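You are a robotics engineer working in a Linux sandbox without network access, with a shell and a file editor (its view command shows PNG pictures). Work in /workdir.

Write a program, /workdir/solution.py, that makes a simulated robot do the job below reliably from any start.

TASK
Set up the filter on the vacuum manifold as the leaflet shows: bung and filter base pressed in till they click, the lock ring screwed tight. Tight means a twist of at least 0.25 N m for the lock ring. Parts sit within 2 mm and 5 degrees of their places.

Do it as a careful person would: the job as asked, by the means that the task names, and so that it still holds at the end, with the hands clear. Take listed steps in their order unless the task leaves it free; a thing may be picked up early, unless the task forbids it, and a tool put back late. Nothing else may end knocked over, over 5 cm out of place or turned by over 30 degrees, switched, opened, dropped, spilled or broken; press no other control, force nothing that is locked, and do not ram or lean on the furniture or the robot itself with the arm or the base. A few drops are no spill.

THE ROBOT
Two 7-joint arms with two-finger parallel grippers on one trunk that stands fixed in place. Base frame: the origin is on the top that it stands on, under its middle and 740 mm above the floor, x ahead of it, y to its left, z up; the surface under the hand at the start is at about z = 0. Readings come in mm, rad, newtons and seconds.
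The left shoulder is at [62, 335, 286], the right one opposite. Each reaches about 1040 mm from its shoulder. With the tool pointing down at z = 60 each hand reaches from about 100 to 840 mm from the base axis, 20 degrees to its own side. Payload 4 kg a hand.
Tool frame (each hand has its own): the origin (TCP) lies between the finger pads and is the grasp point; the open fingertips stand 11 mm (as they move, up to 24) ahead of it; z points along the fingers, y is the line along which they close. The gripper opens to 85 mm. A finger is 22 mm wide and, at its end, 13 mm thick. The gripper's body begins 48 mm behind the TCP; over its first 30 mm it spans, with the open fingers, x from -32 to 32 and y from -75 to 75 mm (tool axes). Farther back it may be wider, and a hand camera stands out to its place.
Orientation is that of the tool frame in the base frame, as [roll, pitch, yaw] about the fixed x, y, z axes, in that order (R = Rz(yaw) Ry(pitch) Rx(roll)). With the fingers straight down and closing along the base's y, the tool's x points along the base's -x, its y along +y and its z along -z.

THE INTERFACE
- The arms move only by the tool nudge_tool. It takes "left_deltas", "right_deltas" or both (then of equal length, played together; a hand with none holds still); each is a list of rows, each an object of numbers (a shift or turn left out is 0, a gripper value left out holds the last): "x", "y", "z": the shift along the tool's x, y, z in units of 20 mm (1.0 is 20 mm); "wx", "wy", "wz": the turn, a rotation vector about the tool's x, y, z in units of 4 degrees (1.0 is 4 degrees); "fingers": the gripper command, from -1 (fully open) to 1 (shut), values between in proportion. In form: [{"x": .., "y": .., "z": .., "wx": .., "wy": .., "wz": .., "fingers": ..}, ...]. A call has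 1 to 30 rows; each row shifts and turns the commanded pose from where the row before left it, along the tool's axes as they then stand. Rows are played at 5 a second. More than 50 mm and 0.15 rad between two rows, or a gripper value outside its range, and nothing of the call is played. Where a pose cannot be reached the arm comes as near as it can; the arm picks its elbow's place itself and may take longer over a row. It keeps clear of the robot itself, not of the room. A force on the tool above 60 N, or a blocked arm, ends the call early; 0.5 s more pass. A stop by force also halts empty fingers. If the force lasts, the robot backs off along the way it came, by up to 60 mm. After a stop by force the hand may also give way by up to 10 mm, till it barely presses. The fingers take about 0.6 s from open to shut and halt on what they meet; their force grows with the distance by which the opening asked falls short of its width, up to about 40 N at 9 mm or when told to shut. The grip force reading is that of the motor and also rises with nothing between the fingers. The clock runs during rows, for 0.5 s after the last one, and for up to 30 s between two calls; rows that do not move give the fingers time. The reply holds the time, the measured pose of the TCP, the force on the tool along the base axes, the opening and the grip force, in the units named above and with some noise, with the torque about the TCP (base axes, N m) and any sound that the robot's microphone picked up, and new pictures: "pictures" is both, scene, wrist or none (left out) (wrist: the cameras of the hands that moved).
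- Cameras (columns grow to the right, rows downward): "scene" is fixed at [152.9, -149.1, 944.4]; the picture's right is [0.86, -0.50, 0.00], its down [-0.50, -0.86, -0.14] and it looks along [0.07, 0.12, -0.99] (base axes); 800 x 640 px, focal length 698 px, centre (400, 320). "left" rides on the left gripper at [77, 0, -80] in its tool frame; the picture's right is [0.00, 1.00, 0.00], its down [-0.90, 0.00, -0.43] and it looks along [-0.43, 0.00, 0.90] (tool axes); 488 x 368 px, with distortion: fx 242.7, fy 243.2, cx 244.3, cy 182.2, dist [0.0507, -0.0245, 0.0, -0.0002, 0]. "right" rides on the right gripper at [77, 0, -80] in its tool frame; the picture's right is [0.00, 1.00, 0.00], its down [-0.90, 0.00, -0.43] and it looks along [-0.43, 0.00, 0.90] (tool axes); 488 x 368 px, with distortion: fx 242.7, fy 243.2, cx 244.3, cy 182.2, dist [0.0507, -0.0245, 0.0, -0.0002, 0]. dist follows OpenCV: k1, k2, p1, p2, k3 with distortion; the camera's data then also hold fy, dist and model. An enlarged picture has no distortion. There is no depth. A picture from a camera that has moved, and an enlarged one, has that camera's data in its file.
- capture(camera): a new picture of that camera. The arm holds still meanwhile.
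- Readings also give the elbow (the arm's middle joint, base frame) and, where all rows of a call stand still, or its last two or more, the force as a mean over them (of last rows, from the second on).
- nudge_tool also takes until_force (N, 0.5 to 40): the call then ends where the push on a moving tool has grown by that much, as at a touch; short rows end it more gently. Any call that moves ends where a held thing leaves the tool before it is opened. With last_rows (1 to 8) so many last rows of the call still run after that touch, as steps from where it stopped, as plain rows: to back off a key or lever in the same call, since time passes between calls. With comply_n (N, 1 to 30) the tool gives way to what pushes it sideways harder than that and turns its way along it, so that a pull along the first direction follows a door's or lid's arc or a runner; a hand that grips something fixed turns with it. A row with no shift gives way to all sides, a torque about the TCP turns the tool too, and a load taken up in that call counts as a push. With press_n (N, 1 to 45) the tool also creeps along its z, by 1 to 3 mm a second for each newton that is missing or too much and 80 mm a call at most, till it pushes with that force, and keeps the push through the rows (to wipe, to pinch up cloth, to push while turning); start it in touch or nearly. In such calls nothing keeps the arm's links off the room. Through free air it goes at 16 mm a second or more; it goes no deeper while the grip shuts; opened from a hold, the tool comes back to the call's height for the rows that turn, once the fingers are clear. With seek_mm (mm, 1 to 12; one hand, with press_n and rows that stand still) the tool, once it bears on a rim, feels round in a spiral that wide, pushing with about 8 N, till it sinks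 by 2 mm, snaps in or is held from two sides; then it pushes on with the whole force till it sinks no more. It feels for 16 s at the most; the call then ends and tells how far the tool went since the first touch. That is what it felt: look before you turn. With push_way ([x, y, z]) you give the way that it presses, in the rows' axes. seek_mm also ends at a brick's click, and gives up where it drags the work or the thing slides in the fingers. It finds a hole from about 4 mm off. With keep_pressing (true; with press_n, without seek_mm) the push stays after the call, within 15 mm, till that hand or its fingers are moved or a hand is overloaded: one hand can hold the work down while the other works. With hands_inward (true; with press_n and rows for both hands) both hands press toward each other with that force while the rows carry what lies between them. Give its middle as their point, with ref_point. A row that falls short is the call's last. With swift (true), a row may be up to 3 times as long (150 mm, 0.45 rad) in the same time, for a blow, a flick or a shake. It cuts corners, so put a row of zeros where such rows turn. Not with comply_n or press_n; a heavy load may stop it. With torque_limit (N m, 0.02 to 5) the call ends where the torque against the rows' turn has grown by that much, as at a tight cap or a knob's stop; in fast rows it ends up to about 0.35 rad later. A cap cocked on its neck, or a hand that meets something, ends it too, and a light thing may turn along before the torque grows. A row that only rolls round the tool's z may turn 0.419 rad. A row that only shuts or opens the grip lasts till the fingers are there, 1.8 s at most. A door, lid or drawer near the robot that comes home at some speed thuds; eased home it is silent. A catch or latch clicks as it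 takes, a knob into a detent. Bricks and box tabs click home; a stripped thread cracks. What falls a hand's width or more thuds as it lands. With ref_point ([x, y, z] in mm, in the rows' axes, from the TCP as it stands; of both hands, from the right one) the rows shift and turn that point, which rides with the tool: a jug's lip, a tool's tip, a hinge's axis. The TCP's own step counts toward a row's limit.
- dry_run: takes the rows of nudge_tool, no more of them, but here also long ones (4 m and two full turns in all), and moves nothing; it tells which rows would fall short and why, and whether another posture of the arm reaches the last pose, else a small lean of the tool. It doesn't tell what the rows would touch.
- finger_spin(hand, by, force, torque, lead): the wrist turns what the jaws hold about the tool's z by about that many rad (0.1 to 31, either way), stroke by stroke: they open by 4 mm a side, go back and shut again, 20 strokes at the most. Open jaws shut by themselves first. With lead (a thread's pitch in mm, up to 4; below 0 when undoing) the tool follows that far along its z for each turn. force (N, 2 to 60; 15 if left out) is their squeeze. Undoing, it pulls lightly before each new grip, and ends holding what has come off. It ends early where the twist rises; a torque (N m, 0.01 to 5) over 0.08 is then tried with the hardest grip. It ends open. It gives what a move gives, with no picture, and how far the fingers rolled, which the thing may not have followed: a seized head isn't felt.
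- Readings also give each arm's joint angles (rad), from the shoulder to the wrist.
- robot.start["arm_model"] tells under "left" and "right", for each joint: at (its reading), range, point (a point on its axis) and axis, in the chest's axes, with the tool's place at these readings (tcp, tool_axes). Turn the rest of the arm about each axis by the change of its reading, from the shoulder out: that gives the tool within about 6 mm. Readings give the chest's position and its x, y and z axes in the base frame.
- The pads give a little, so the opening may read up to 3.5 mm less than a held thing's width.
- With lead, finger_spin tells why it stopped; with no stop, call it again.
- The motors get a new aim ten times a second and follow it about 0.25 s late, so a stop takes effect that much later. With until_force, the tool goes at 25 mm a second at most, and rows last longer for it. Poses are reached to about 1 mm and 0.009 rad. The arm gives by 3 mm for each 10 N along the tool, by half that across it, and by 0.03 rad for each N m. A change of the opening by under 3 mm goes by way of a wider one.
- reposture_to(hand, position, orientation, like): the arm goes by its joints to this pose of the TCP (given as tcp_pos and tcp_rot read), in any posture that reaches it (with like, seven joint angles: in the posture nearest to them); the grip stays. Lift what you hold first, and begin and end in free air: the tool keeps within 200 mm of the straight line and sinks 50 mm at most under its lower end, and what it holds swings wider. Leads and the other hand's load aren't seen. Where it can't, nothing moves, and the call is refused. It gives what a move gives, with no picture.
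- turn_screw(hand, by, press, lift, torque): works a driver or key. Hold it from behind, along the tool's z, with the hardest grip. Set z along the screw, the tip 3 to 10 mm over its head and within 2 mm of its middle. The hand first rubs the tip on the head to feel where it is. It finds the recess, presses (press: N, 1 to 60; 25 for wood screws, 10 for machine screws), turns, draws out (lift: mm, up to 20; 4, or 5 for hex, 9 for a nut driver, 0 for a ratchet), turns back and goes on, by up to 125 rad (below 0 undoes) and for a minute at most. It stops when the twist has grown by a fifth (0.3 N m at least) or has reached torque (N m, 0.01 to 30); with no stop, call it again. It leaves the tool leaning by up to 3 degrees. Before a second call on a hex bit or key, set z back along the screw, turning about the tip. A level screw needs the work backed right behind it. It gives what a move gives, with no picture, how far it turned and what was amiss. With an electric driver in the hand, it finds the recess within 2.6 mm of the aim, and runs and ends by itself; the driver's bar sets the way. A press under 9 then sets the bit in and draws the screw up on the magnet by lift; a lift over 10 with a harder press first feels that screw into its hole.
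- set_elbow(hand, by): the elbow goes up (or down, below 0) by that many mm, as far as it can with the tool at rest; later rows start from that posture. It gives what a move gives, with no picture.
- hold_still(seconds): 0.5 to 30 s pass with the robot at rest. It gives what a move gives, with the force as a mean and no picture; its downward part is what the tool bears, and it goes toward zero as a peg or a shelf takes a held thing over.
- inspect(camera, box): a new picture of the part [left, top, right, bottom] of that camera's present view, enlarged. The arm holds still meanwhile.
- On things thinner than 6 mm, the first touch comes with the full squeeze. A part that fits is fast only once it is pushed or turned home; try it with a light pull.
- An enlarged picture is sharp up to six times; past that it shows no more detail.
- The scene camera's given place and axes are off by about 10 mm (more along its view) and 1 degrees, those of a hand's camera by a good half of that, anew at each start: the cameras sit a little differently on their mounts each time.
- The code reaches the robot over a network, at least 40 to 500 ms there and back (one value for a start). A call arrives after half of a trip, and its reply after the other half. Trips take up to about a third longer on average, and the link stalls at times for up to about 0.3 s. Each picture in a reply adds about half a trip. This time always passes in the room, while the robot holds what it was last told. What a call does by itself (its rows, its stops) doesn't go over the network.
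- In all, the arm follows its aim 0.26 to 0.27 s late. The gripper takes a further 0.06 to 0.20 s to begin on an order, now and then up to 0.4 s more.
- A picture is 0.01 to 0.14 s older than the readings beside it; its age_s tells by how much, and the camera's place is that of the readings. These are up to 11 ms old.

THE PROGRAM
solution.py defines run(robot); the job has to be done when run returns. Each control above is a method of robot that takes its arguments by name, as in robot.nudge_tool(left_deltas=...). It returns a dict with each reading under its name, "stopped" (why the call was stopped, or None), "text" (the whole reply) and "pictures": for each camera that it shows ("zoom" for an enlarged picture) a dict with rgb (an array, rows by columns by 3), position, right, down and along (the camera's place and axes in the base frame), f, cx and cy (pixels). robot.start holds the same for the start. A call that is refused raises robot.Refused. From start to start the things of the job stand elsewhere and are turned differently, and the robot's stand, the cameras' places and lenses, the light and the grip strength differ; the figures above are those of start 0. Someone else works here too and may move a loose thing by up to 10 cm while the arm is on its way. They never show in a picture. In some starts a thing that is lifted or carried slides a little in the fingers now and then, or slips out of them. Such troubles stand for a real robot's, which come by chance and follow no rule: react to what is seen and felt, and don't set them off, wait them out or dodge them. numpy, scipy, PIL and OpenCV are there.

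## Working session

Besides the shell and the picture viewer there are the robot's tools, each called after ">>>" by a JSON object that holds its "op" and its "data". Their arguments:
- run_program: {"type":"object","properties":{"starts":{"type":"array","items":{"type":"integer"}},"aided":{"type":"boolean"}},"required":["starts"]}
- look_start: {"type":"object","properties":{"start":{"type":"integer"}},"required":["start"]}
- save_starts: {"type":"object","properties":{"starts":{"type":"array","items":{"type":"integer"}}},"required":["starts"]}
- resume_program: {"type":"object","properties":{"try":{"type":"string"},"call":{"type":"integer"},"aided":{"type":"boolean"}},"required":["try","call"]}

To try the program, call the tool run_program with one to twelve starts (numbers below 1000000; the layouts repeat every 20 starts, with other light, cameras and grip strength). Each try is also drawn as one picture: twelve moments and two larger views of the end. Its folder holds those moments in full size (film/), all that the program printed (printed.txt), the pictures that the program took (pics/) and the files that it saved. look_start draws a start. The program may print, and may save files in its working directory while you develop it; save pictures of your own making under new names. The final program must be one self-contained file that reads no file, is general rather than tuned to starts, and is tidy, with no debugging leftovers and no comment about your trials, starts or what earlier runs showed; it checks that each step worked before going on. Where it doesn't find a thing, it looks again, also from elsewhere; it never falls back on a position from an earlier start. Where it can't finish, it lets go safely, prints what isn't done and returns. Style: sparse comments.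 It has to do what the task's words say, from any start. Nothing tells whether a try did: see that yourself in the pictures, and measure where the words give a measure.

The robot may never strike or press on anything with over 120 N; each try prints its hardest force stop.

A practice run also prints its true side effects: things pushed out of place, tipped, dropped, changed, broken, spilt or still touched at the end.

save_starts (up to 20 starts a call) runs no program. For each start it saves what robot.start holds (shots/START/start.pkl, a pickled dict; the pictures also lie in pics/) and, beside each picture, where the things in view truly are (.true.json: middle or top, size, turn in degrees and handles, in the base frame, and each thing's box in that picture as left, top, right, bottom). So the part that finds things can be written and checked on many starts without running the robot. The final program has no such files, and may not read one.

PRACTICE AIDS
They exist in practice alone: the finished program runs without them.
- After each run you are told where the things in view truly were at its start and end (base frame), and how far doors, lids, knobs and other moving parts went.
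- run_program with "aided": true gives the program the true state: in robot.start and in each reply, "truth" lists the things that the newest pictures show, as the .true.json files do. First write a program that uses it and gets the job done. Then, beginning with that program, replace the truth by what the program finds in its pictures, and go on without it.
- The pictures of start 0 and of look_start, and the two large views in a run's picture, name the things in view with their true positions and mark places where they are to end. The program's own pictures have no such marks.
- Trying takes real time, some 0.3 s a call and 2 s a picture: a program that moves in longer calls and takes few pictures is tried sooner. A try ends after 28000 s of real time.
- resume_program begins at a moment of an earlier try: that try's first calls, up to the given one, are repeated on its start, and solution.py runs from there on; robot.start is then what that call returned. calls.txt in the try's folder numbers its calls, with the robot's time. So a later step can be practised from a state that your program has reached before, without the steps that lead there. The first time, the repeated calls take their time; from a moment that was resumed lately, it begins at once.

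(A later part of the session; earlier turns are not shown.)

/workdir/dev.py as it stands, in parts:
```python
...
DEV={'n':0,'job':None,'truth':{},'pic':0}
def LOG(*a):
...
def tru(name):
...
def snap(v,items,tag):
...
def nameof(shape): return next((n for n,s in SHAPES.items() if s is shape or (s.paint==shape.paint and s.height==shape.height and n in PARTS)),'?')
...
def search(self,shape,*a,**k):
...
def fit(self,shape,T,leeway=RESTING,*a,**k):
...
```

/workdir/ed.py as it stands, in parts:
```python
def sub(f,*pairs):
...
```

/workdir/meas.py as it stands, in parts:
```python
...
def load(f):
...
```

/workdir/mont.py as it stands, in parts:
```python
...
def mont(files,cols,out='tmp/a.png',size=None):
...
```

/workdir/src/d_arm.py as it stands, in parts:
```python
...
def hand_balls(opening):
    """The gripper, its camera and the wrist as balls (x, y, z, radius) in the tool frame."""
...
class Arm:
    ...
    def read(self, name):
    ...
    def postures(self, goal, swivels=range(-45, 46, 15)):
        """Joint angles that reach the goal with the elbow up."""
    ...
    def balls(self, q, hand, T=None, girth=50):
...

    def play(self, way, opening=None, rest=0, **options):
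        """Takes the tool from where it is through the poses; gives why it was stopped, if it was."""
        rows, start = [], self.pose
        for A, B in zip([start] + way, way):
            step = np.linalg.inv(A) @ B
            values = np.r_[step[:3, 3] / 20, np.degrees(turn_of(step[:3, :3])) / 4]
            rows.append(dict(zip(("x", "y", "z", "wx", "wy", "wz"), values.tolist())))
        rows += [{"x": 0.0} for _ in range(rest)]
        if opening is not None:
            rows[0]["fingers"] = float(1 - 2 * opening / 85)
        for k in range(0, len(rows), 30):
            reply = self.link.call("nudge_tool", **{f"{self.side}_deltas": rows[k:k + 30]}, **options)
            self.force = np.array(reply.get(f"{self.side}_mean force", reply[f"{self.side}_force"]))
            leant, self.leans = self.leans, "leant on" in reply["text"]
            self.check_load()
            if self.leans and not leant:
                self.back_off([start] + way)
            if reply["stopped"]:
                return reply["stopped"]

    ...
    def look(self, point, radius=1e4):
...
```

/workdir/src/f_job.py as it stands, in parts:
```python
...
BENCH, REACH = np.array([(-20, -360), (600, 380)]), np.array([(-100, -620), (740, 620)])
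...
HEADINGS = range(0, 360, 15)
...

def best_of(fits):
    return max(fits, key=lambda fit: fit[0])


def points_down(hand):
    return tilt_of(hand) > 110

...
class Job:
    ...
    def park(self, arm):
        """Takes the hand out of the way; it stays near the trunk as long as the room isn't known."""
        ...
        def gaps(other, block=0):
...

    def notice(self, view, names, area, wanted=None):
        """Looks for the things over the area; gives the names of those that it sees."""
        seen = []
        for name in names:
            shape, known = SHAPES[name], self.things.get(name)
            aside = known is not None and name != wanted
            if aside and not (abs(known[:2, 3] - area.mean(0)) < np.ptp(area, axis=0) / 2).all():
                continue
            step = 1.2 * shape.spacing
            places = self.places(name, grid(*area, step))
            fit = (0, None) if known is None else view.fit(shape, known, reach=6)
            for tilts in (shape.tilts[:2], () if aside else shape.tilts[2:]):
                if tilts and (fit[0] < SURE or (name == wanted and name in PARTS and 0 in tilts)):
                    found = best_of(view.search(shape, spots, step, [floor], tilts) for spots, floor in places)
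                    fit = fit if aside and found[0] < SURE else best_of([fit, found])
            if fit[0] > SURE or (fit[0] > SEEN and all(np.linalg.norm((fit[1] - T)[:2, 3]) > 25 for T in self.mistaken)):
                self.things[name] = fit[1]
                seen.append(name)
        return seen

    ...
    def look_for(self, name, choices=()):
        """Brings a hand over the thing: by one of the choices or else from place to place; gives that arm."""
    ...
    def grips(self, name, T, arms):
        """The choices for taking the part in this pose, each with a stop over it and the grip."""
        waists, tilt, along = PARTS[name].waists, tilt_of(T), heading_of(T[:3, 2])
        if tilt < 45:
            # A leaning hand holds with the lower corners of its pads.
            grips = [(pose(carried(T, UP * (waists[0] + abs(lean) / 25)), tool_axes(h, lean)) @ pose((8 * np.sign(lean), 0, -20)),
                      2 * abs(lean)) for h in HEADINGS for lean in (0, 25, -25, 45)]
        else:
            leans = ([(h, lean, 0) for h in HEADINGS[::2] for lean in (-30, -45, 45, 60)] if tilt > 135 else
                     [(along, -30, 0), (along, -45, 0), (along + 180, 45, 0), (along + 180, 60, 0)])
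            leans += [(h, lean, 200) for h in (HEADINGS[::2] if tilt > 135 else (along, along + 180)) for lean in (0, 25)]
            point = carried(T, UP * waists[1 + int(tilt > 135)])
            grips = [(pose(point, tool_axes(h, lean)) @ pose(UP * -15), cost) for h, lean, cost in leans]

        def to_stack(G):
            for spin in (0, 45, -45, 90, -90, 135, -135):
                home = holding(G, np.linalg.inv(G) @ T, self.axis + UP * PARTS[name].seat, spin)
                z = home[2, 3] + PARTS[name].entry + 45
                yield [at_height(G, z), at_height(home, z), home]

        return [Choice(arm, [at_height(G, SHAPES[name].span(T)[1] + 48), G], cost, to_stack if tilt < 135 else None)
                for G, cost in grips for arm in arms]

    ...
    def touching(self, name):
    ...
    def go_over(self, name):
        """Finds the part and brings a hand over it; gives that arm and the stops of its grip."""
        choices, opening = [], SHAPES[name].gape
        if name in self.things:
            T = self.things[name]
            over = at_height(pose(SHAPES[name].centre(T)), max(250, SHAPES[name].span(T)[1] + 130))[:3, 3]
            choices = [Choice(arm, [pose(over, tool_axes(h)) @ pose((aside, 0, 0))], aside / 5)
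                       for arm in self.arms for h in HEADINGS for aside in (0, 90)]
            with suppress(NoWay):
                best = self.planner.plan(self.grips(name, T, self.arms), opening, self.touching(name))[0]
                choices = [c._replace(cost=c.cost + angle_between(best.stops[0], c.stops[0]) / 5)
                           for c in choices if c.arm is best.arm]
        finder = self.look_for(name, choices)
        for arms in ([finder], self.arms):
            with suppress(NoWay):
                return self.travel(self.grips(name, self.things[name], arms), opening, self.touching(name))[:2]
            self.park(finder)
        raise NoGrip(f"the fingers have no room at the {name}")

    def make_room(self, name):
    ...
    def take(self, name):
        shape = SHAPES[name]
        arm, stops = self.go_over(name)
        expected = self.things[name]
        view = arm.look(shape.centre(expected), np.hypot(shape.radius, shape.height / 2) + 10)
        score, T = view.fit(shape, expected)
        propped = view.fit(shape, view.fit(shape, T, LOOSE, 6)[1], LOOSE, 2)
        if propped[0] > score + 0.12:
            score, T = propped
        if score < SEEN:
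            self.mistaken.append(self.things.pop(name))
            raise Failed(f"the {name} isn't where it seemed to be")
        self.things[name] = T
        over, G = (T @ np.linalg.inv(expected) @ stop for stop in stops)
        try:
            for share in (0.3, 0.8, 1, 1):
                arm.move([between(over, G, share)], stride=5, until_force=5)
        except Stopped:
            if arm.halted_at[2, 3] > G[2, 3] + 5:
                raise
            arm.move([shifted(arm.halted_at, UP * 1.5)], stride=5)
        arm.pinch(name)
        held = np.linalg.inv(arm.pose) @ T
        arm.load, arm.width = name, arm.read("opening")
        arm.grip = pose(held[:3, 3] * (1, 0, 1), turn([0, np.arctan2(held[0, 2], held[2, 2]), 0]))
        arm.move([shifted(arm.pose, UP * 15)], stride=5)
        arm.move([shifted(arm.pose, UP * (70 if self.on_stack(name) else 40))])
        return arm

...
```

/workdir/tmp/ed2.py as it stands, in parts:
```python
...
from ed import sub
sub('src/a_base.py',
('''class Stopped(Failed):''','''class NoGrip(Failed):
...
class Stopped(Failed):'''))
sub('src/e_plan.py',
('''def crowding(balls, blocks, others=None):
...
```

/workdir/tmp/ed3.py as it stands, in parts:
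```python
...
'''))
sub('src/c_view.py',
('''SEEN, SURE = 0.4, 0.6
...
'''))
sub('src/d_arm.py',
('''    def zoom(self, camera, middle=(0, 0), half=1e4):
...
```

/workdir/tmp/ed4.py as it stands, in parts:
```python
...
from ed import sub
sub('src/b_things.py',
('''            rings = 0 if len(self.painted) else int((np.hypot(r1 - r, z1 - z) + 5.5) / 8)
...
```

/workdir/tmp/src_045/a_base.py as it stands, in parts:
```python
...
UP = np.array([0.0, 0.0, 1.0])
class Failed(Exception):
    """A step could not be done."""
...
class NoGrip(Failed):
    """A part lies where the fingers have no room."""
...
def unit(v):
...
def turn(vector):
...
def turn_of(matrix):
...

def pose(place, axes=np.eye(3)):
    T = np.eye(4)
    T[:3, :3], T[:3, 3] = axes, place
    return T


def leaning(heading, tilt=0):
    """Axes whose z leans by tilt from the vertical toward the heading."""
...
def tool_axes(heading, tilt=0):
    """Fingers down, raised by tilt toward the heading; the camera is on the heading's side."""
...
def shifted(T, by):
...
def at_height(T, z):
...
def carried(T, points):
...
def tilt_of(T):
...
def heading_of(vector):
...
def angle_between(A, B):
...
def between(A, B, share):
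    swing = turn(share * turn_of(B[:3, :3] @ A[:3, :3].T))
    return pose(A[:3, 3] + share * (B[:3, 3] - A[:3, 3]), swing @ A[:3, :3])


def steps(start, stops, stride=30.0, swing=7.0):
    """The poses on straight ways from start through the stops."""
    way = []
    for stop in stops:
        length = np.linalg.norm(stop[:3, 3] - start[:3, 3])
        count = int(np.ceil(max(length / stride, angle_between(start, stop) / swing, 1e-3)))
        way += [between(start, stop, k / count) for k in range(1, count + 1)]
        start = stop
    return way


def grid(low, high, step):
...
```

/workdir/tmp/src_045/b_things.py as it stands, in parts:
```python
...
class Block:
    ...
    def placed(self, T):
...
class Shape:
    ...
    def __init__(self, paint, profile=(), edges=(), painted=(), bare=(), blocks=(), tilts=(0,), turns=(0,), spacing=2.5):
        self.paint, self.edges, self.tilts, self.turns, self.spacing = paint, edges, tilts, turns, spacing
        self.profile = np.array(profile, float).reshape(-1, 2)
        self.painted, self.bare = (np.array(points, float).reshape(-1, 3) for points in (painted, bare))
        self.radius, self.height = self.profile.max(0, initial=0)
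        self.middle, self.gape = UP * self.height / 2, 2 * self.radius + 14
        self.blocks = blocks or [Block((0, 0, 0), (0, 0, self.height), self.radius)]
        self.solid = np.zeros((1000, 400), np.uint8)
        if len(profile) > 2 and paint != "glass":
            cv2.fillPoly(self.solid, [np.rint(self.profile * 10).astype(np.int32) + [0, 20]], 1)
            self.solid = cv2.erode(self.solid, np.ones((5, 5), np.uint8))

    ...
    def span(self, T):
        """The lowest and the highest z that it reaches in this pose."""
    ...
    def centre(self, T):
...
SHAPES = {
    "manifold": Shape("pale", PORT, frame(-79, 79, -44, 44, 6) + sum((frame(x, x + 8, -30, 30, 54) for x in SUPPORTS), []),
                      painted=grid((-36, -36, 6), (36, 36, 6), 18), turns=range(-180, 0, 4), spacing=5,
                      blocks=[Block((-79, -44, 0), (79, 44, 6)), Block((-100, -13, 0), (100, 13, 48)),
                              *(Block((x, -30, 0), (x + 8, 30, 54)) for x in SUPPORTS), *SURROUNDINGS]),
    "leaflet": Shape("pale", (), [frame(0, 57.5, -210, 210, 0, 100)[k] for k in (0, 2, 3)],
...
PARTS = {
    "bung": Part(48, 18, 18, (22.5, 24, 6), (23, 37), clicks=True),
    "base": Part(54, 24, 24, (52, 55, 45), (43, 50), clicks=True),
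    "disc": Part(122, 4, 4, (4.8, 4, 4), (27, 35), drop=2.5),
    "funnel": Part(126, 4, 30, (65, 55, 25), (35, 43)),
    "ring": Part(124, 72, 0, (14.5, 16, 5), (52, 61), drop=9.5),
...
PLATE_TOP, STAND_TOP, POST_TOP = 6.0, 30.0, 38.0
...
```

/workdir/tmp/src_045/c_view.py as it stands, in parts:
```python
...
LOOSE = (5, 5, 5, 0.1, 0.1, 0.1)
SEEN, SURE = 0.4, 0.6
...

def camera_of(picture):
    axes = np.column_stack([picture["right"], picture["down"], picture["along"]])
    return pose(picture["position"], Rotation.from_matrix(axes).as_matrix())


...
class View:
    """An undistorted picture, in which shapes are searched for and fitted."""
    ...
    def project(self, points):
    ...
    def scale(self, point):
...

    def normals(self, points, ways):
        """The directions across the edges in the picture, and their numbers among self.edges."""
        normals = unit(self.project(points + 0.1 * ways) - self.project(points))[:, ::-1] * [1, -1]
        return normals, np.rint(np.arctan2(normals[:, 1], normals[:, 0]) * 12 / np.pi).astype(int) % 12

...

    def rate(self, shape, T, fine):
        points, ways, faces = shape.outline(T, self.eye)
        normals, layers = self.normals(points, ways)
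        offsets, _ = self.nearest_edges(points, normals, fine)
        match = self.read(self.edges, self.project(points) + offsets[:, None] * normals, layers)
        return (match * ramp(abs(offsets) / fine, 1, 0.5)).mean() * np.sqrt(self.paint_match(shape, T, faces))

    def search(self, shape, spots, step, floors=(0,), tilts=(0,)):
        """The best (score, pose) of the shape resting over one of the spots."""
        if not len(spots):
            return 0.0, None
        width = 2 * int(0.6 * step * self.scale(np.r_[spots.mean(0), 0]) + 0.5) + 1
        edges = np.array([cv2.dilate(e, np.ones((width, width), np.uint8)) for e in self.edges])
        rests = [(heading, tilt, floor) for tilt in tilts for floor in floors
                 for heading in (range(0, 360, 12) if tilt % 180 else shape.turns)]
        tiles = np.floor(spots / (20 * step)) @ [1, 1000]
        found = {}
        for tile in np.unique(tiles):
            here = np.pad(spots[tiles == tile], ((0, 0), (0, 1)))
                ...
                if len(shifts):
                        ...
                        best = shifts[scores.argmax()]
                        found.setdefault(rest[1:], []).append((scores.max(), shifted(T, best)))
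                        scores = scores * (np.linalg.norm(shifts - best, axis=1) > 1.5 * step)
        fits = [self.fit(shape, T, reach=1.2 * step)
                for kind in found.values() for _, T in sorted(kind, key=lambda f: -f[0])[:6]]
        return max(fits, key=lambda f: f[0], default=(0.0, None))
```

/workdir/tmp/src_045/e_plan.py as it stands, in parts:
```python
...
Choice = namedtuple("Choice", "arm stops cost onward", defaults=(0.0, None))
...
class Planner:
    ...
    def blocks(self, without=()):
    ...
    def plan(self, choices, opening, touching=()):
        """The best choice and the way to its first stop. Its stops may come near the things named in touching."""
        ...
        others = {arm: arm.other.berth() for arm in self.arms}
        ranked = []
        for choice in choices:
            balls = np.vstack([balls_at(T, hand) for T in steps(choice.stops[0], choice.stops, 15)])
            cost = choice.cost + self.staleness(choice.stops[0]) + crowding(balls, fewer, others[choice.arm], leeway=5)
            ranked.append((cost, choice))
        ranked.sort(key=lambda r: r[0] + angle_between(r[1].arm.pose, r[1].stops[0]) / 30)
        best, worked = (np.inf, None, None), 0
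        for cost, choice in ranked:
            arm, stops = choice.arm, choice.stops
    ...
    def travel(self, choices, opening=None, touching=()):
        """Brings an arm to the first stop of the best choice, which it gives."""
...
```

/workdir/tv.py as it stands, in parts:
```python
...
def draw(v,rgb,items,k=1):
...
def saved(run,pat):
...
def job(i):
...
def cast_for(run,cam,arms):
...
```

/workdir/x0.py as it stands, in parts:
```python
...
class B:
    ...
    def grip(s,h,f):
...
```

```bash
cd /workdir && cat > t37.py <<'E'
from tv import *
run='045_start76'
ims=[]
sh=SHAPES['base']
for n,pic,cam,Ts,truth,arms in saved(run,'notice'):
    if n not in (80,97,99,119,125,127): continue
    c,cast=cast_for(run,cam,arms); v=View(pic,cam,cast)
    u=v.project(np.array([317,42,39.])); s=v.scale(np.array([317,42,39.]))
    res=[]
    t=time.process_time()
    spots=grid((290,10),(350,70),3)
    for tilts in ((0,),(180,),(90,),(30,),(150,)):
        sc,T=v.search(sh,spots,3,[6],tilts)
        if T is None: continue
        s2,T2=v.fit(sh,v.fit(sh,T,LOOSE,6)[1],LOOSE,2)
        res.append((s2,T2)); print(n,c,tilts,f'{sc:.2f} -> {s2:.2f}',sh.centre(T2),f'tilt {tilt_of(T2):.0f} head {heading_of(T2[:3,2]):.0f}',f'{time.process_time()-t:.1f}')
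    k=4; im=draw(v,pic['rgb'],[('base',best_of(res)[1])] if res else [],k); r=int(70*s*k); x,y=(u*k).astype(int)
    im=cv2.copyMakeBorder(im,r,r,r,r,cv2.BORDER_CONSTANT); ims.append(cv2.resize(im[y:y+2*r,x:x+2*r],(420,420),interpolation=cv2.INTER_AREA))
mont(ims,3)
E
OMP_NUM_THREADS=1 python3 t37.py
```

```text
80 scene (0,) 0.49 -> 0.59 [321.11  39.78  43.13] tilt 7 head -51 0.7
80 scene (180,) 0.37 -> 0.45 [335.91  33.95  42.84] tilt 169 head 150 1.4
80 scene (90,) 0.37 -> 0.37 [331.46  50.22  29.6 ] tilt 93 head -116 3.2
80 scene (30,) 0.60 -> 0.73 [317.08  41.73  40.79] tilt 20 head -32 5.1
80 scene (150,) 0.56 -> 0.56 [336.42  32.47  51.25] tilt 148 head 148 6.8
97 scene (0,) 0.48 -> 0.55 [322.77  39.14  43.1 ] tilt 5 head -66 0.6
97 scene (180,) 0.37 -> 0.40 [335.58  33.94  42.1 ] tilt 172 head 155 1.3
97 scene (90,) 0.40 -> 0.37 [331.52  50.3   30.07] tilt 93 head -116 3.1
97 scene (30,) 0.60 -> 0.73 [317.11  41.76  40.84] tilt 20 head -32 4.9
97 scene (150,) 0.56 -> 0.57 [336.29  32.46  51.03] tilt 149 head 148 6.5
99 left (0,) 0.61 -> 0.74 [327.34  41.63  39.95] tilt 11 head -97 0.6
99 left (180,) 0.39 -> 0.39 [327.58  42.19  42.26] tilt 179 head 109 1.2
99 left (90,) 0.30 -> 0.32 [327.27  56.72  28.76] tilt 98 head -86 3.1
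99 left (30,) 0.63 -> 0.66 [323.05  50.79  39.98] tilt 27 head -77 4.9
99 left (150,) 0.42 -> 0.37 [328.53  39.16  46.61] tilt 147 head 148 6.7
119 right (0,) 0.56 -> 0.75 [323.32  29.77  36.08] tilt 11 head 59 0.7
119 right (180,) 0.35 -> 0.46 [316.23  26.6   38.7 ] tilt 174 head -167 1.3
119 right (90,) 0.27 -> 0.27 [331.01  21.59  28.  ] tilt 89 head 140 2.9
119 right (30,) 0.58 -> 0.74 [316.44  26.75  35.17] tilt 22 head 40 4.6
119 right (150,) 0.40 -> 0.41 [325.92  34.01  49.84] tilt 148 head -142 6.1
125 left (0,) 0.50 -> 0.49 [327.87  40.51  37.5 ] tilt 8 head -94 0.7
125 left (180,) 0.31 -> 0.33 [330.47  41.43  41.87] tilt 167 head 108 1.4
125 left (90,) 0.31 -> 0.31 [330.03  55.12  30.29] tilt 97 head -85 3.2
125 left (30,) 0.48 -> 0.61 [316.98  41.06  41.77] tilt 20 head -32 4.8
125 left (150,) 0.43 -> 0.47 [329.77  38.81  44.47] tilt 153 head 66 6.6
127 left (0,) 0.44 -> 0.53 [318.12  39.71  41.92] tilt 6 head -71 0.6
127 left (180,) 0.30 -> 0.33 [320.15  39.19  43.65] tilt 176 head 45 1.1
127 left (90,) 0.44 -> 0.44 [321.67  38.96  29.34] tilt 90 head -20 3.0
127 left (30,) 0.51 -> 0.67 [316.07  40.5   41.45] tilt 19 head -33 4.8
127 left (150,) 0.42 -> 0.43 [343.51  31.31  49.08] tilt 154 head 152 6.6
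```

View /workdir/tmp/a.png

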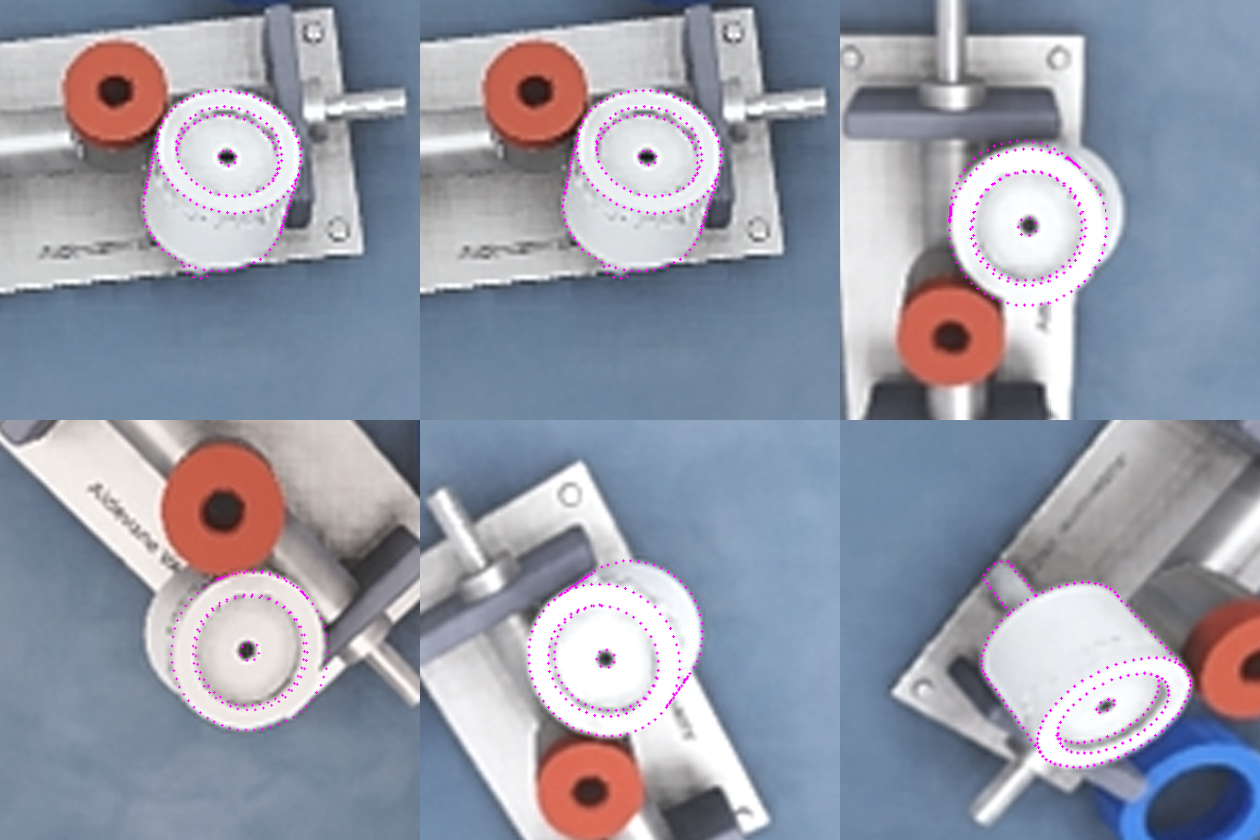

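```bash
cd /workdir && grep -H "left the tool\|slipped" runs/*/log.txt | grep -v "FAILED in" | cut -c1-170; for r in $(grep -l "left the tool\|slipped" runs/*/log.txt); do echo $r; grep -B6 -A2 -m1 "left the tool\|slipped" $r | grep -v "fit\|search" | cut -c1-150; done | tail -120; ls runs | wc -l
```

```text
runs/036_start20/log.txt:[126 290s cpu64]    ! ['heard: thud', 'stopped in row 10 (right hand): the held thing left the tool; the commanded pose is now the measured one']
runs/036_start26/log.txt:[205 464s cpu124]    ! ['stopped in row 9 (left hand): the held thing left the tool; the commanded pose is now the measured one']
runs/037_start21/log.txt:[122 293s cpu88]    ! ['heard: thud', 'stopped in row 8 (left hand): the held thing left the tool; the commanded pose is now the measured one']
runs/037_start21/log.txt:[136 326s cpu97]    ! ['stopped in row 4 (left hand): the held thing left the tool; the commanded pose is now the measured one']
runs/044_start54/log.txt:[173 710s cpu332]    ! ['stopped in row 9 (left hand): the held thing left the tool; the commanded pose is now the measured one']
runs/045_start76/log.txt:[77 241s cpu83]    ! ['heard: thud', 'stopped in row 11 (left hand): the held thing left the tool; the commanded pose is now the measured one']
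runs/045_start79/log.txt:[80 241s cpu91]    ! ['stopped in row 4 (left hand): the held thing left the tool; the commanded pose is now the measured one']
runs/036_start20/log.txt
[116 269s cpu62]   noticed ['stand', 'disc']
[116 269s cpu63]   plan right [ 394. -165.   94.] h120 t0 way [94] from q [ 0.83  0.23  0.47  1.82 -0.11  1.12  1.51] 1.0s
[123 282s cpu63]   fingers right 0 -> 31.0 43.7 at [ 394.7 -165.7   64.9] F [-0.02 -0.04 -0.21] 0.0s
[125 286s cpu63] put_on right
[125 286s cpu64]   plan right [350. -30. 198.] h135 t-0 way [198, 198, 198] from q [ 0.75  0.37  0.38  2.   -0.17  0.81  1.82] 1.2s
[126 290s cpu64]    ! ['heard: thud', 'stopped in row 10 (right hand): the held thing left the tool; the commanded pose is now the measured one']
[126 290s cpu64] FAILED in put_on the disc slipped out of the fingers
[126 290s cpu64] === step; stack ['bung', 'base'] ['snap', 'snap', 'pop', 'thud']
runs/036_start26/log.txt
[194 436s cpu124]   gauge ring foot [-0.29 -0.   35.3 ] -> [-0.27 -0.13 35.11] turned 0.3
[200 448s cpu124]      shift [  0.   0. -12.] -> [249.9 -30.  231.1] [-0.07 -0.15 -0.28] 
[201 451s cpu124]      shift [ -0.   0. -12.] -> [249.9 -29.6 219.5] [ 0.1  -0.11 -0.29] 
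[202 455s cpu124]      shift [  0.   0. -12.] -> [250.  -29.3 207. ] [ 0.31 -0.15 -0.25] 
[203 459s cpu124]      shift [  0.   0. -12.] -> [250.5 -29.9 196. ] [ 0.07  0.01 -0.01] 
[204 462s cpu124]      shift [  0.   0. -12.] -> [250.2 -29.8 182.8] [-0.08  0.04 -0.42] 
[205 464s cpu124]    ! ['stopped in row 9 (left hand): the held thing left the tool; the commanded pose is now the measured one']
[205 464s cpu124]      shift [ -0.   0. -12.] -> [250.  -30.3 175.7] [ 1.1 -0.9  0.5] STOP
[206 466s cpu124]      shift [ 0.29 -0.17 -0.7 ] -> [250.  -30.3 175.7] [ 0.13 -0.09  0.04] 
runs/037_start21/log.txt
[119 287s cpu87]   fingers left 0 -> 31.2 22.6 at [ 295.8 -147.8   65. ] F [-0.06 -0.09 -0.08] 0.0s
[121 290s cpu87] put_on left
[121 290s cpu88]   plan left [350.  70. 198.] h-15 t0 way [198, 198, 198] from q [ 0.84  0.76 -0.48  1.45  0.39  1.02 -0.62] 1.1s
[122 293s cpu88]    ! ['heard: thud', 'stopped in row 8 (left hand): the held thing left the tool; the commanded pose is now the measured one']
[123 294s cpu88]   fingers left 43 -> 43.0 0.0 at [314.5 -75.  196.9] F [-0.07  0.07 -0.01] 0.0s
[123 294s cpu88] FAILED in put_on the disc slipped out of the fingers
runs/044_start54/log.txt
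[172 682s cpu309]   gauge base foot [-55.14   0.    14.65] -> [-55.33  -0.03  14.88] turned 0.3
[172 682s cpu332]   plan left [219. -82. 128.] h-6 t0 way [128] from q [ 0.71  0.7  -0.81  1.9   0.68  0.84 -0.73] 1.4s
[173 710s cpu332]    ! ['stopped in row 9 (left hand): the held thing left the tool; the commanded pose is now the measured one']
[174 711s cpu332]   fingers left 58 -> 57.8 0.1 at [212.1 -76.9 120.1] F [ 0.12  0.04 -0.02] 0.0s
[174 711s cpu332] FAILED in put_down the base slipped out of the fingers
runs/045_start76/log.txt
[74 234s cpu82]   fingers left 0 -> 47.1 30.6 at [245.8   9.8  71.8] F [-0.03  0.    0.08] 0.0s
[76 237s cpu82] put_on left
[76 237s cpu83]   plan left [349.  70. 195.] h-15 t0 way [195, 195, 195] from q [ 0.69  0.45 -0.47  2.01  0.3   0.75 -0.81] 0.7s
[77 241s cpu83]    ! ['heard: thud', 'stopped in row 11 (left hand): the held thing left the tool; the commanded pose is now the measured one']
[78 243s cpu83]   fingers left 59 -> 58.9 0.1 at [348.6  71.9 193.6] F [-0.02  0.   -0.09] 0.0s
[78 243s cpu83] FAILED in put_on the base doesn't sit right
runs/045_start79/log.txt
[71 219s cpu89]   noticed ['base', 'funnel']
[71 219s cpu90]   plan left [396. 105. 120.] h0 t0 way [120] from q [ 0.38  0.3  -0.27  1.71  0.08  1.15 -0.67] 1.6s
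[78 236s cpu91]   fingers left 0 -> 46.7 24.7 at [395.2 105.   72.6] F [-0.12  0.23  0.19] 0.0s
[80 241s cpu91]    ! ['stopped in row 4 (left hand): the held thing left the tool; the commanded pose is now the measured one']
[81 242s cpu91]   fingers left 59 -> 59.3 0.0 at [395.  105.9 126.9] F [0.07 0.15 0.  ] 0.0s
[81 242s cpu91] FAILED in take the base slipped out of the fingers
74
```

```bash
cd /workdir && cp -r src tmp/src_046a && python3 - <<'E'
from ed import sub
sub('src/a_base.py',
('''def pose(place''','''def swing(a, b):
    """The shortest turn that takes the direction a to b."""
    return turn(unit(np.cross(a, b)) * np.arccos(np.clip(a @ b, -1, 1)))


def pose(place'''),
("""    swing = turn(share * turn_of(B[:3, :3] @ A[:3, :3].T))
    return pose(A[:3, 3] + share * (B[:3, 3] - A[:3, 3]), swing @ A[:3, :3])""",
"""    axes = turn(share * turn_of(B[:3, :3] @ A[:3, :3].T)) @ A[:3, :3]
    return pose(A[:3, 3] + share * (B[:3, 3] - A[:3, 3]), axes)"""),
("def steps(start, stops, stride=30.0, swing=7.0):","def steps(start, stops, stride=30.0, degrees=7.0):"),
("angle_between(start, stop) / swing, 1e-3","angle_between(start, stop) / degrees, 1e-3"),
)
sub('src/c_view.py',
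('''def camera_of(''','''def best_of(fits):
    """The best of some (score, pose)."""
    return max(fits, key=lambda fit: fit[0], default=(0.0, None))


def camera_of('''),
('''    def normals(self''','''    def hide(self, balls):
        """Takes the paint off what the balls cover."""
        for ball in balls[(balls[:, :3] - self.eye) @ self.axes[:, 2] > balls[:, 3] + 30]:
            middle, radius = np.int32(self.project(ball[:3])).tolist(), int(ball[3] * self.scale(ball[:3]))
            for paint in self.paints.values():
                cv2.circle(paint, middle, radius, 0, -1)

    def normals(self'''),
('''    def rate(self''','''    def fit_freely(self, shape, T):
        """A fit in any tilt and height. So much freedom flatters, which the score allows for."""
        for reach in (6, 4, 2):
            score, T = self.fit(shape, T, LOOSE, reach)
        return score - 0.08, T

    def rate(self'''),
('''        """The best (score, pose) of the shape resting over one of the spots."""
        if not len(spots):
            return 0.0, None
''','''        """The likeliest fits of the shape resting over one of the spots."""
        if not len(spots):
            return []
'''),
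('''                        found.setdefault(rest[1:], []).append((scores.max(), shifted(T, best)))
''','''                        found.setdefault(rest[1:], []).append((scores.max(), shifted(T, best), tile))
'''),
('''        fits = [self.fit(shape, T, reach=1.2 * step)
                for kind in found.values() for _, T in sorted(kind, key=lambda f: -f[0])[:6]]
        return max(fits, key=lambda f: f[0], default=(0.0, None))
''','''        fits = []
        for kind in found.values():
            tried = []
            for _, T, tile in sorted(kind, key=lambda f: -f[0]):
                if len(tried) < 6 or (len(tried) < 9 and tile not in tried):
                    tried.append(tile)
                    fits.append(self.fit(shape, T, reach=1.2 * step))
        return fits
'''))
E
grep -n "search(\|swing" src/*.py dev.py | cut -c1-170
```

```text
src/a_base.py:50:def swing(a, b):
src/c_view.py:130:    def search(self, shape, spots, step, floors=(0,), tilts=(0,)):
src/f_job.py:27:    swing = unit(np.cross(axes[:, 2], along)) * np.arccos(np.clip(axes[:, 2] @ along, -1, 1))
src/f_job.py:28:    return pose(foot, leaning(spin) @ turn(swing) @ axes) @ np.linalg.inv(grip)
src/f_job.py:92:                    found = best_of(view.search(shape, spots, step, [floor], tilts) for spots, floor in places)
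src/f_job.py:133:            for swing, place in SIGHTS:
src/f_job.py:134:                self.travel([Choice(arm, [pose(port, tool_axes(ahead + swing + more)) @ pose(-np.array(place))], abs(more))
src/f_job.py:141:                score, T = view.search(SHAPES["port"], grid(port[:2] - 18, port[:2] + 18, 1.5), 1.5, (-8, -4, 0, 4, 8))
src/f_job.py:264:        for swings in ((0,), (-0.06, 0.06, -0.14, 0.14)):
src/f_job.py:265:            for swing, slid in product(swings if best[0] < SURE else (), range(0, 13, 2)):
src/f_job.py:266:                guess = shifted(arm.pose @ pose(UP * 12, turn([0, swing, 0])) @ shifted(arm.grip, UP * -12), UP * -slid)
src/f_job.py:410:    def side_grips(self, arms, tilts, z, back, swings=()):
src/f_job.py:415:            stops = [G @ pose(UP * -75), G, *(self.screwed(G, swing) for swing in swings)]
dev.py:35:def search(self,shape,*a,**k):
dev.py:36:    DEV['quiet']=True; t=time.process_time(); r=_search(self,shape,*a,**k); DEV['quiet']=False; n=nameof(shape)
```

```bash
cd /workdir && python3 - <<'E'
from ed import sub
sub('src/a_base.py',("def swing(a, b):","def tipping(a, b):"))
sub('src/c_view.py',("score - 0.08, T","score - 0.1, T"),
('''def best_of(fits):
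    """The best of some (score, pose)."""
    return max(fits, key=lambda fit: fit[0], default=(0.0, None))
''','''def ranked(fits):
    """Fits, each a (score, pose), with the best first."""
    return sorted(fits, key=lambda fit: -fit[0])


def best_of(fits):
    return ranked([(0.0, None), *fits])[0]
'''),
("for _, T, tile in sorted(kind, key=lambda f: -f[0]):","for _, T, tile in ranked(kind):"))
sub('src/e_plan.py',
("        ranked = []\n","        rough = []\n"),
("            ranked.append((cost, choice))\n        ranked.sort(","            rough.append((cost, choice))\n        rough.sort("),
("for cost, choice in ranked:","for cost, choice in rough:"))
sub('src/d_arm.py',
('''    def play(self''','''    def bulk(self):
        """Balls that cover the white of the arm and of its column."""
        balls = self.balls(self.read("joint angles"), hand_balls(0), self.pose, girth=60)
        column = np.linspace(self.points[1] * (1, 1, 0), self.points[1], 5)
        return np.vstack([balls[balls[:, 3] > 40], np.pad(column, ((0, 0), (0, 1)), constant_values=65)])

    def play(self'''))
sub('src/f_job.py',
('''def best_of(fits):
    return max(fits, key=lambda fit: fit[0])


''',''),
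("""    swing = unit(np.cross(axes[:, 2], along)) * np.arccos(np.clip(axes[:, 2] @ along, -1, 1))
    return pose(foot, leaning(spin) @ turn(swing) @ axes) @ np.linalg.inv(grip)""",
"""    return pose(foot, leaning(spin) @ tipping(axes[:, 2], along) @ axes) @ np.linalg.inv(grip)"""),
('''    def notice(self, view, names, area, wanted=None):
        """Looks for the things over the area; gives the names of those that it sees."""
        seen = []
''','''    def propped(self, view, name, spots, misses):
        """Fits of a part that may have fallen against something."""
        shape, points = SHAPES[name], np.pad(spots, ((0, 0), (0, 1)))
        props = [SHAPES[n].blocks[0].placed(self.things[n]) for n in ("manifold", "stand") if n in self.things]
        near = spots[np.min([block.gaps(points) for block in props], axis=0) < 20]
        guesses = ranked(misses)[:4]
        for tilt in (25, 60, 120, 155) if 180 in shape.tilts else (25, 60):
            guesses += ranked(view.search(shape, near, [PLATE_TOP], [tilt]))[:2]
        return [view.fit_freely(shape, T) for _, T in guesses]

    def doubtful(self, fit):
        return fit[0] < SURE and any(np.linalg.norm((fit[1] - T)[:2, 3]) < 25 for T in self.mistaken)

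    def notice(self, view, names, area, wanted=None):
        """Looks for the things over the area; gives the names of those that it sees."""
        seen = []
        for arm in self.arms:
            view.hide(arm.bulk())
'''),
('''            step = 1.2 * shape.spacing
            places = self.places(name, grid(*area, step))
            fit = (0, None) if known is None else view.fit(shape, known, reach=6)
            for tilts in (shape.tilts[:2], () if aside else shape.tilts[2:]):
                if tilts and (fit[0] < SURE or (name == wanted and name in PARTS and 0 in tilts)):
                    found = best_of(view.search(shape, spots, step, [floor], tilts) for spots, floor in places)
                    fit = fit if aside and found[0] < SURE else best_of([fit, found])
            if fit[0] > SURE or (fit[0] > SEEN and all(np.linalg.norm((fit[1] - T)[:2, 3]) > 25 for T in self.mistaken)):
                self.things[name] = fit[1]
                seen.append(name)
''','''            spots, to_take = grid(*area, shape.step), name == wanted and name in PARTS
            fits = [] if known is None else [view.fit(shape, known, reach=6)]
            for tilts in (shape.tilts[:2], () if aside else shape.tilts[2:]):
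                if tilts and (best_of(fits)[0] < SURE or (to_take and 0 in tilts)):
                    found = [fit for there, floor in self.places(name, spots) for fit in view.search(shape, there, [floor], tilts)]
                    fits += [fit for fit in found if fit[0] > SURE or not aside]
            if to_take and best_of(fits)[0] < SURE:
                fits += self.propped(view, name, spots, fits)
            score, T = best_of(fit for fit in fits if not self.doubtful(fit))
            if score > SEEN:
                self.things[name] = T
                seen.append(name)
'''),
("""score, T = view.search(SHAPES["port"], grid(port[:2] - 18, port[:2] + 18, 1.5), 1.5, (-8, -4, 0, 4, 8))""",
"""spots = grid(port[:2] - 18, port[:2] + 18, SHAPES["port"].step)
                score, T = best_of(view.search(SHAPES["port"], spots, (-8, -4, 0, 4, 8)))"""),
('''        waists, tilt, along = PARTS[name].waists, tilt_of(T), heading_of(T[:3, 2])
        if tilt < 45:
            # A leaning hand holds with the lower corners of its pads.
            grips = [(pose(carried(T, UP * (waists[0] + abs(lean) / 25)), tool_axes(h, lean)) @ pose((8 * np.sign(lean), 0, -20)),
                      2 * abs(lean)) for h in HEADINGS for lean in (0, 25, -25, 45)]
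''','''        waists, tilt, along = PARTS[name].waists, tilt_of(T), heading_of(T[:3, 2])
        tip = np.eye(3) if 45 <= tilt <= 135 else tipping(UP, T[:3, 2] * np.sign(T[2, 2]))
        if tilt < 45:
            # A leaning hand holds with the lower corners of its pads.
            grips = [(pose(carried(T, UP * (waists[0] + abs(lean) / 25)), tip @ tool_axes(h, lean))
                      @ pose((8 * np.sign(lean), 0, -20)), 2 * abs(lean)) for h in HEADINGS for lean in (0, 25, -25, 45)]
'''),
("grips = [(pose(point, tool_axes(h, lean)) @ pose(UP * -15), cost)","grips = [(pose(point, tip @ tool_axes(h, lean)) @ pose(UP * -15), cost)"),
("""        return [Choice(arm, [at_height(G, SHAPES[name].span(T)[1] + 48), G], cost, to_stack if tilt < 135 else None)
                for G, cost in grips for arm in arms]""",
"""        over = SHAPES[name].span(T)[1] + 48
        return [Choice(arm, [shifted(G, tip[:, 2] / tip[2, 2] * (over - G[2, 3])), G], cost, to_stack if tilt < 135 else None)
                for G, cost in grips for arm in arms]"""),
('''        """Finds the part and brings a hand over it; gives that arm and the stops of its grip."""
        choices, opening = [], SHAPES[name].gape
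''','''        """Finds the part and brings a hand over it; gives that arm."""
        choices = []
'''),
("best = self.planner.plan(self.grips(name, T, self.arms), opening, self.touching(name))[0]","best = self.planner.plan(self.grips(name, T, self.arms), SHAPES[name].gape, self.touching(name))[0]"),
('''        finder = self.look_for(name, choices)
        for arms in ([finder], self.arms):
            with suppress(NoWay):
                return self.travel(self.grips(name, self.things[name], arms), opening, self.touching(name))[:2]
            self.park(finder)
        raise NoGrip(f"the fingers have no room at the {name}")
''','''        return self.look_for(name, choices)

    def approach(self, name, arm):
        """Makes this hand, or else the other, ready to grip the part; gives that arm and the stops of its grip."""
        for arms in ([arm], self.arms):
            with suppress(NoWay):
                return self.travel(self.grips(name, self.things[name], arms), SHAPES[name].gape, self.touching(name))[:2]
            self.park(arm)
        raise NoGrip(f"the fingers have no room at the {name}")

    def look_closely(self, arm, name):
        """Finds the part's pose from near by; gives the shift and turn by which it differs from the expected one."""
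        shape, expected = SHAPES[name], self.things[name]
        centre = shape.centre(expected)
        view = arm.look(centre, np.hypot(shape.radius, shape.height / 2) + 12)
        fits = [view.fit(shape, expected)]
        fits.append(view.fit_freely(shape, fits[0][1]))
        for heading, rise in product(HEADINGS[::4] if best_of(fits)[0] < SURE else (), (-5, 5)):
            guess = pose(centre + UP * rise, tipping(UP, leaning(heading, 12)[:, 2])) @ shifted(expected, -centre)
            fits.append(view.fit_freely(shape, guess))
        score, T = best_of(fits)
        if score < SEEN:
            self.mistaken.append(self.things.pop(name))
            raise Failed(f"the {name} isn't where it seemed to be")
        self.things[name] = T
        return pose(shape.centre(T), tipping(expected[:3, 2], T[:3, 2])) @ pose(-centre)
'''),
('''        shape = SHAPES[name]
        arm, stops = self.go_over(name)
        expected = self.things[name]
        view = arm.look(shape.centre(expected), np.hypot(shape.radius, shape.height / 2) + 10)
        score, T = view.fit(shape, expected)
        propped = view.fit(shape, view.fit(shape, T, LOOSE, 6)[1], LOOSE, 2)
        if propped[0] > score + 0.12:
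            score, T = propped
        if score < SEEN:
            self.mistaken.append(self.things.pop(name))
            raise Failed(f"the {name} isn't where it seemed to be")
        self.things[name] = T
        over, G = (T @ np.linalg.inv(expected) @ stop for stop in stops)
''','''        arm = self.go_over(name)
        for _ in range(3):
            arm, stops = self.approach(name, arm)
            over, G = self.look_closely(arm, name) @ np.array(stops)
            if np.linalg.norm((G - stops[1])[:3, 3]) < 6 and angle_between(G, stops[1]) < 8:
                break
'''),
("held = np.linalg.inv(arm.pose) @ T\n","held = np.linalg.inv(arm.pose) @ self.things[name]\n"),
)
sub('src/c_view.py',
("def search(self, shape, spots, step, floors=(0,), tilts=(0,)):","def search(self, shape, spots, floors=(0,), tilts=(0,)):"),
("""            return []
        width =""","""            return []
        step = shape.step
        width ="""))
sub('src/b_things.py',
("self.middle, self.gape = UP * self.height / 2, 2 * self.radius + 14","self.middle, self.gape, self.step = UP * self.height / 2, 2 * self.radius + 14, 1.2 * spacing"))
sub('dev.py',
("""DEV['quiet']=False; n=nameof(shape)
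    if r[0]>0.2: LOG(f'   search {n} {r[0]:.2f}',shape.centre(r[1]),f'tilt {tilt_of(r[1]):.0f} {time.process_time()-t:.1f}s',tru(n))
    return r""","""DEV['quiet']=False; n=nameof(shape); b=best_of(r)
    if b[0]>0.2: LOG(f'   search {n} {b[0]:.2f}',shape.centre(b[1]),f'tilt {tilt_of(b[1]):.0f} {time.process_time()-t:.1f}s',tru(n))
    return r
_ff=View.fit_freely
def ff(self,shape,T):
    DEV['quiet']=True; r=_ff(self,shape,T); DEV['quiet']=False; n=nameof(shape)
    if r[0]>0.25: LOG(f'   fit freely {n} {r[0]:.2f}',shape.centre(r[1]),'moved',shape.centre(r[1])-shape.centre(T),f'tilt {tilt_of(r[1]):.1f}',tru(n))
    if not DEV.get('noticing') and (self.last is None or r[0]>self.last): self.last=r[0]; snap(self,[(shape,r[1])],n)
    return r
View.fit_freely=ff"""))
E
cat > t37.py <<'E'
from tv import *
run=sys.argv[1]; name=sys.argv[2]; ns=eval(sys.argv[3]); stn=int(sys.argv[4])
j=job(int(run.split('start')[1]))
st=pickle.load(open(f'runs/{run}/state{stn:04d}.pkl','rb')); j.stack,j.scene_error,j.axis=st[1:4]; j.shaken=True
ims=[]
for n,pic,cam,Ts,truth,arms in saved(run,'notice'):
    if n not in ns: continue
    j.things.clear(); j.things.update(st[0]); j.things.pop(name,None)
    c,cast=cast_for(run,cam,arms); v=View(pic,cam,cast)
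    for a,(P,_) in zip(j.arms,arms):
        q=min(a.postures(P),key=lambda q:abs(q[2])+abs(q[4])); j.link.reading.update({a.side+'_joint angles':q,a.side+'_tcp_pos':P[:3,3],a.side+'_tcp_rot':Rotation.from_matrix(P[:3,:3]).as_euler('xyz')})
    if c=='scene': area=BENCH if np.ptp(pic['rgb'].shape) else BENCH
    else: P=arms[c=='right'][0]; area=at_height(P@pose((-15,0,0)),0)[:2,3]+[[-170],[170]]
    t=time.process_time(); r=j.notice(v,[name],area,name)
    T=j.things.get(name); print(n,c,r,'' if T is None else (SHAPES[name].centre(T),round(tilt_of(T)),round(heading_of(T[:3,2])),round(v.fit(SHAPES[name],T)[0],2)),f'{time.process_time()-t:.0f}s',flush=True)
    rgb=(pic['rgb']*(0.5+0.5*v.paints[SHAPES[name].paint][...,None])).astype(np.uint8)
    ims.append(cv2.resize(draw(v,rgb,[(name,T)],2),(533,420),interpolation=cv2.INTER_AREA))
mont(ims,3)
E
ls runs/045_start76/state*; OMP_NUM_THREADS=1 python3 t37.py 045_start76 base "(80,85,89,99,101,119,125,127,109)" 78
```

```text
runs/045_start76/state0001.pkl
runs/045_start76/state0030.pkl
runs/045_start76/state0063.pkl
runs/045_start76/state0078.pkl
runs/045_start76/state0081.pkl
runs/045_start76/state0086.pkl
runs/045_start76/state0091.pkl
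runs/045_start76/state0096.pkl
runs/045_start76/state0113.pkl
runs/045_start76/state0121.pkl
runs/045_start76/state0144.pkl
runs/045_start76/state0159.pkl
runs/045_start76/state0177.pkl
80 scene ['base'] (array([317.07,  41.71,  41.57]), 19, -32, np.float64(0.73)) 63s
85 right []  16s
89 right []  8s
99 left ['base'] (array([317.44,  39.87,  44.61]), 19, -34, np.float64(0.75)) 53s
101 left []  8s
109 left ['base'] (array([336.14, 405.04,  23.45]), 90, 0, np.float64(0.44)) 26s
119 right ['base'] (array([316.7 ,  26.72,  35.56]), 22, 41, np.float64(0.72)) 52s
125 left ['base'] (array([317.4 ,  40.39,  44.47]), 19, -35, np.float64(0.62)) 54s
127 left []  24s
```

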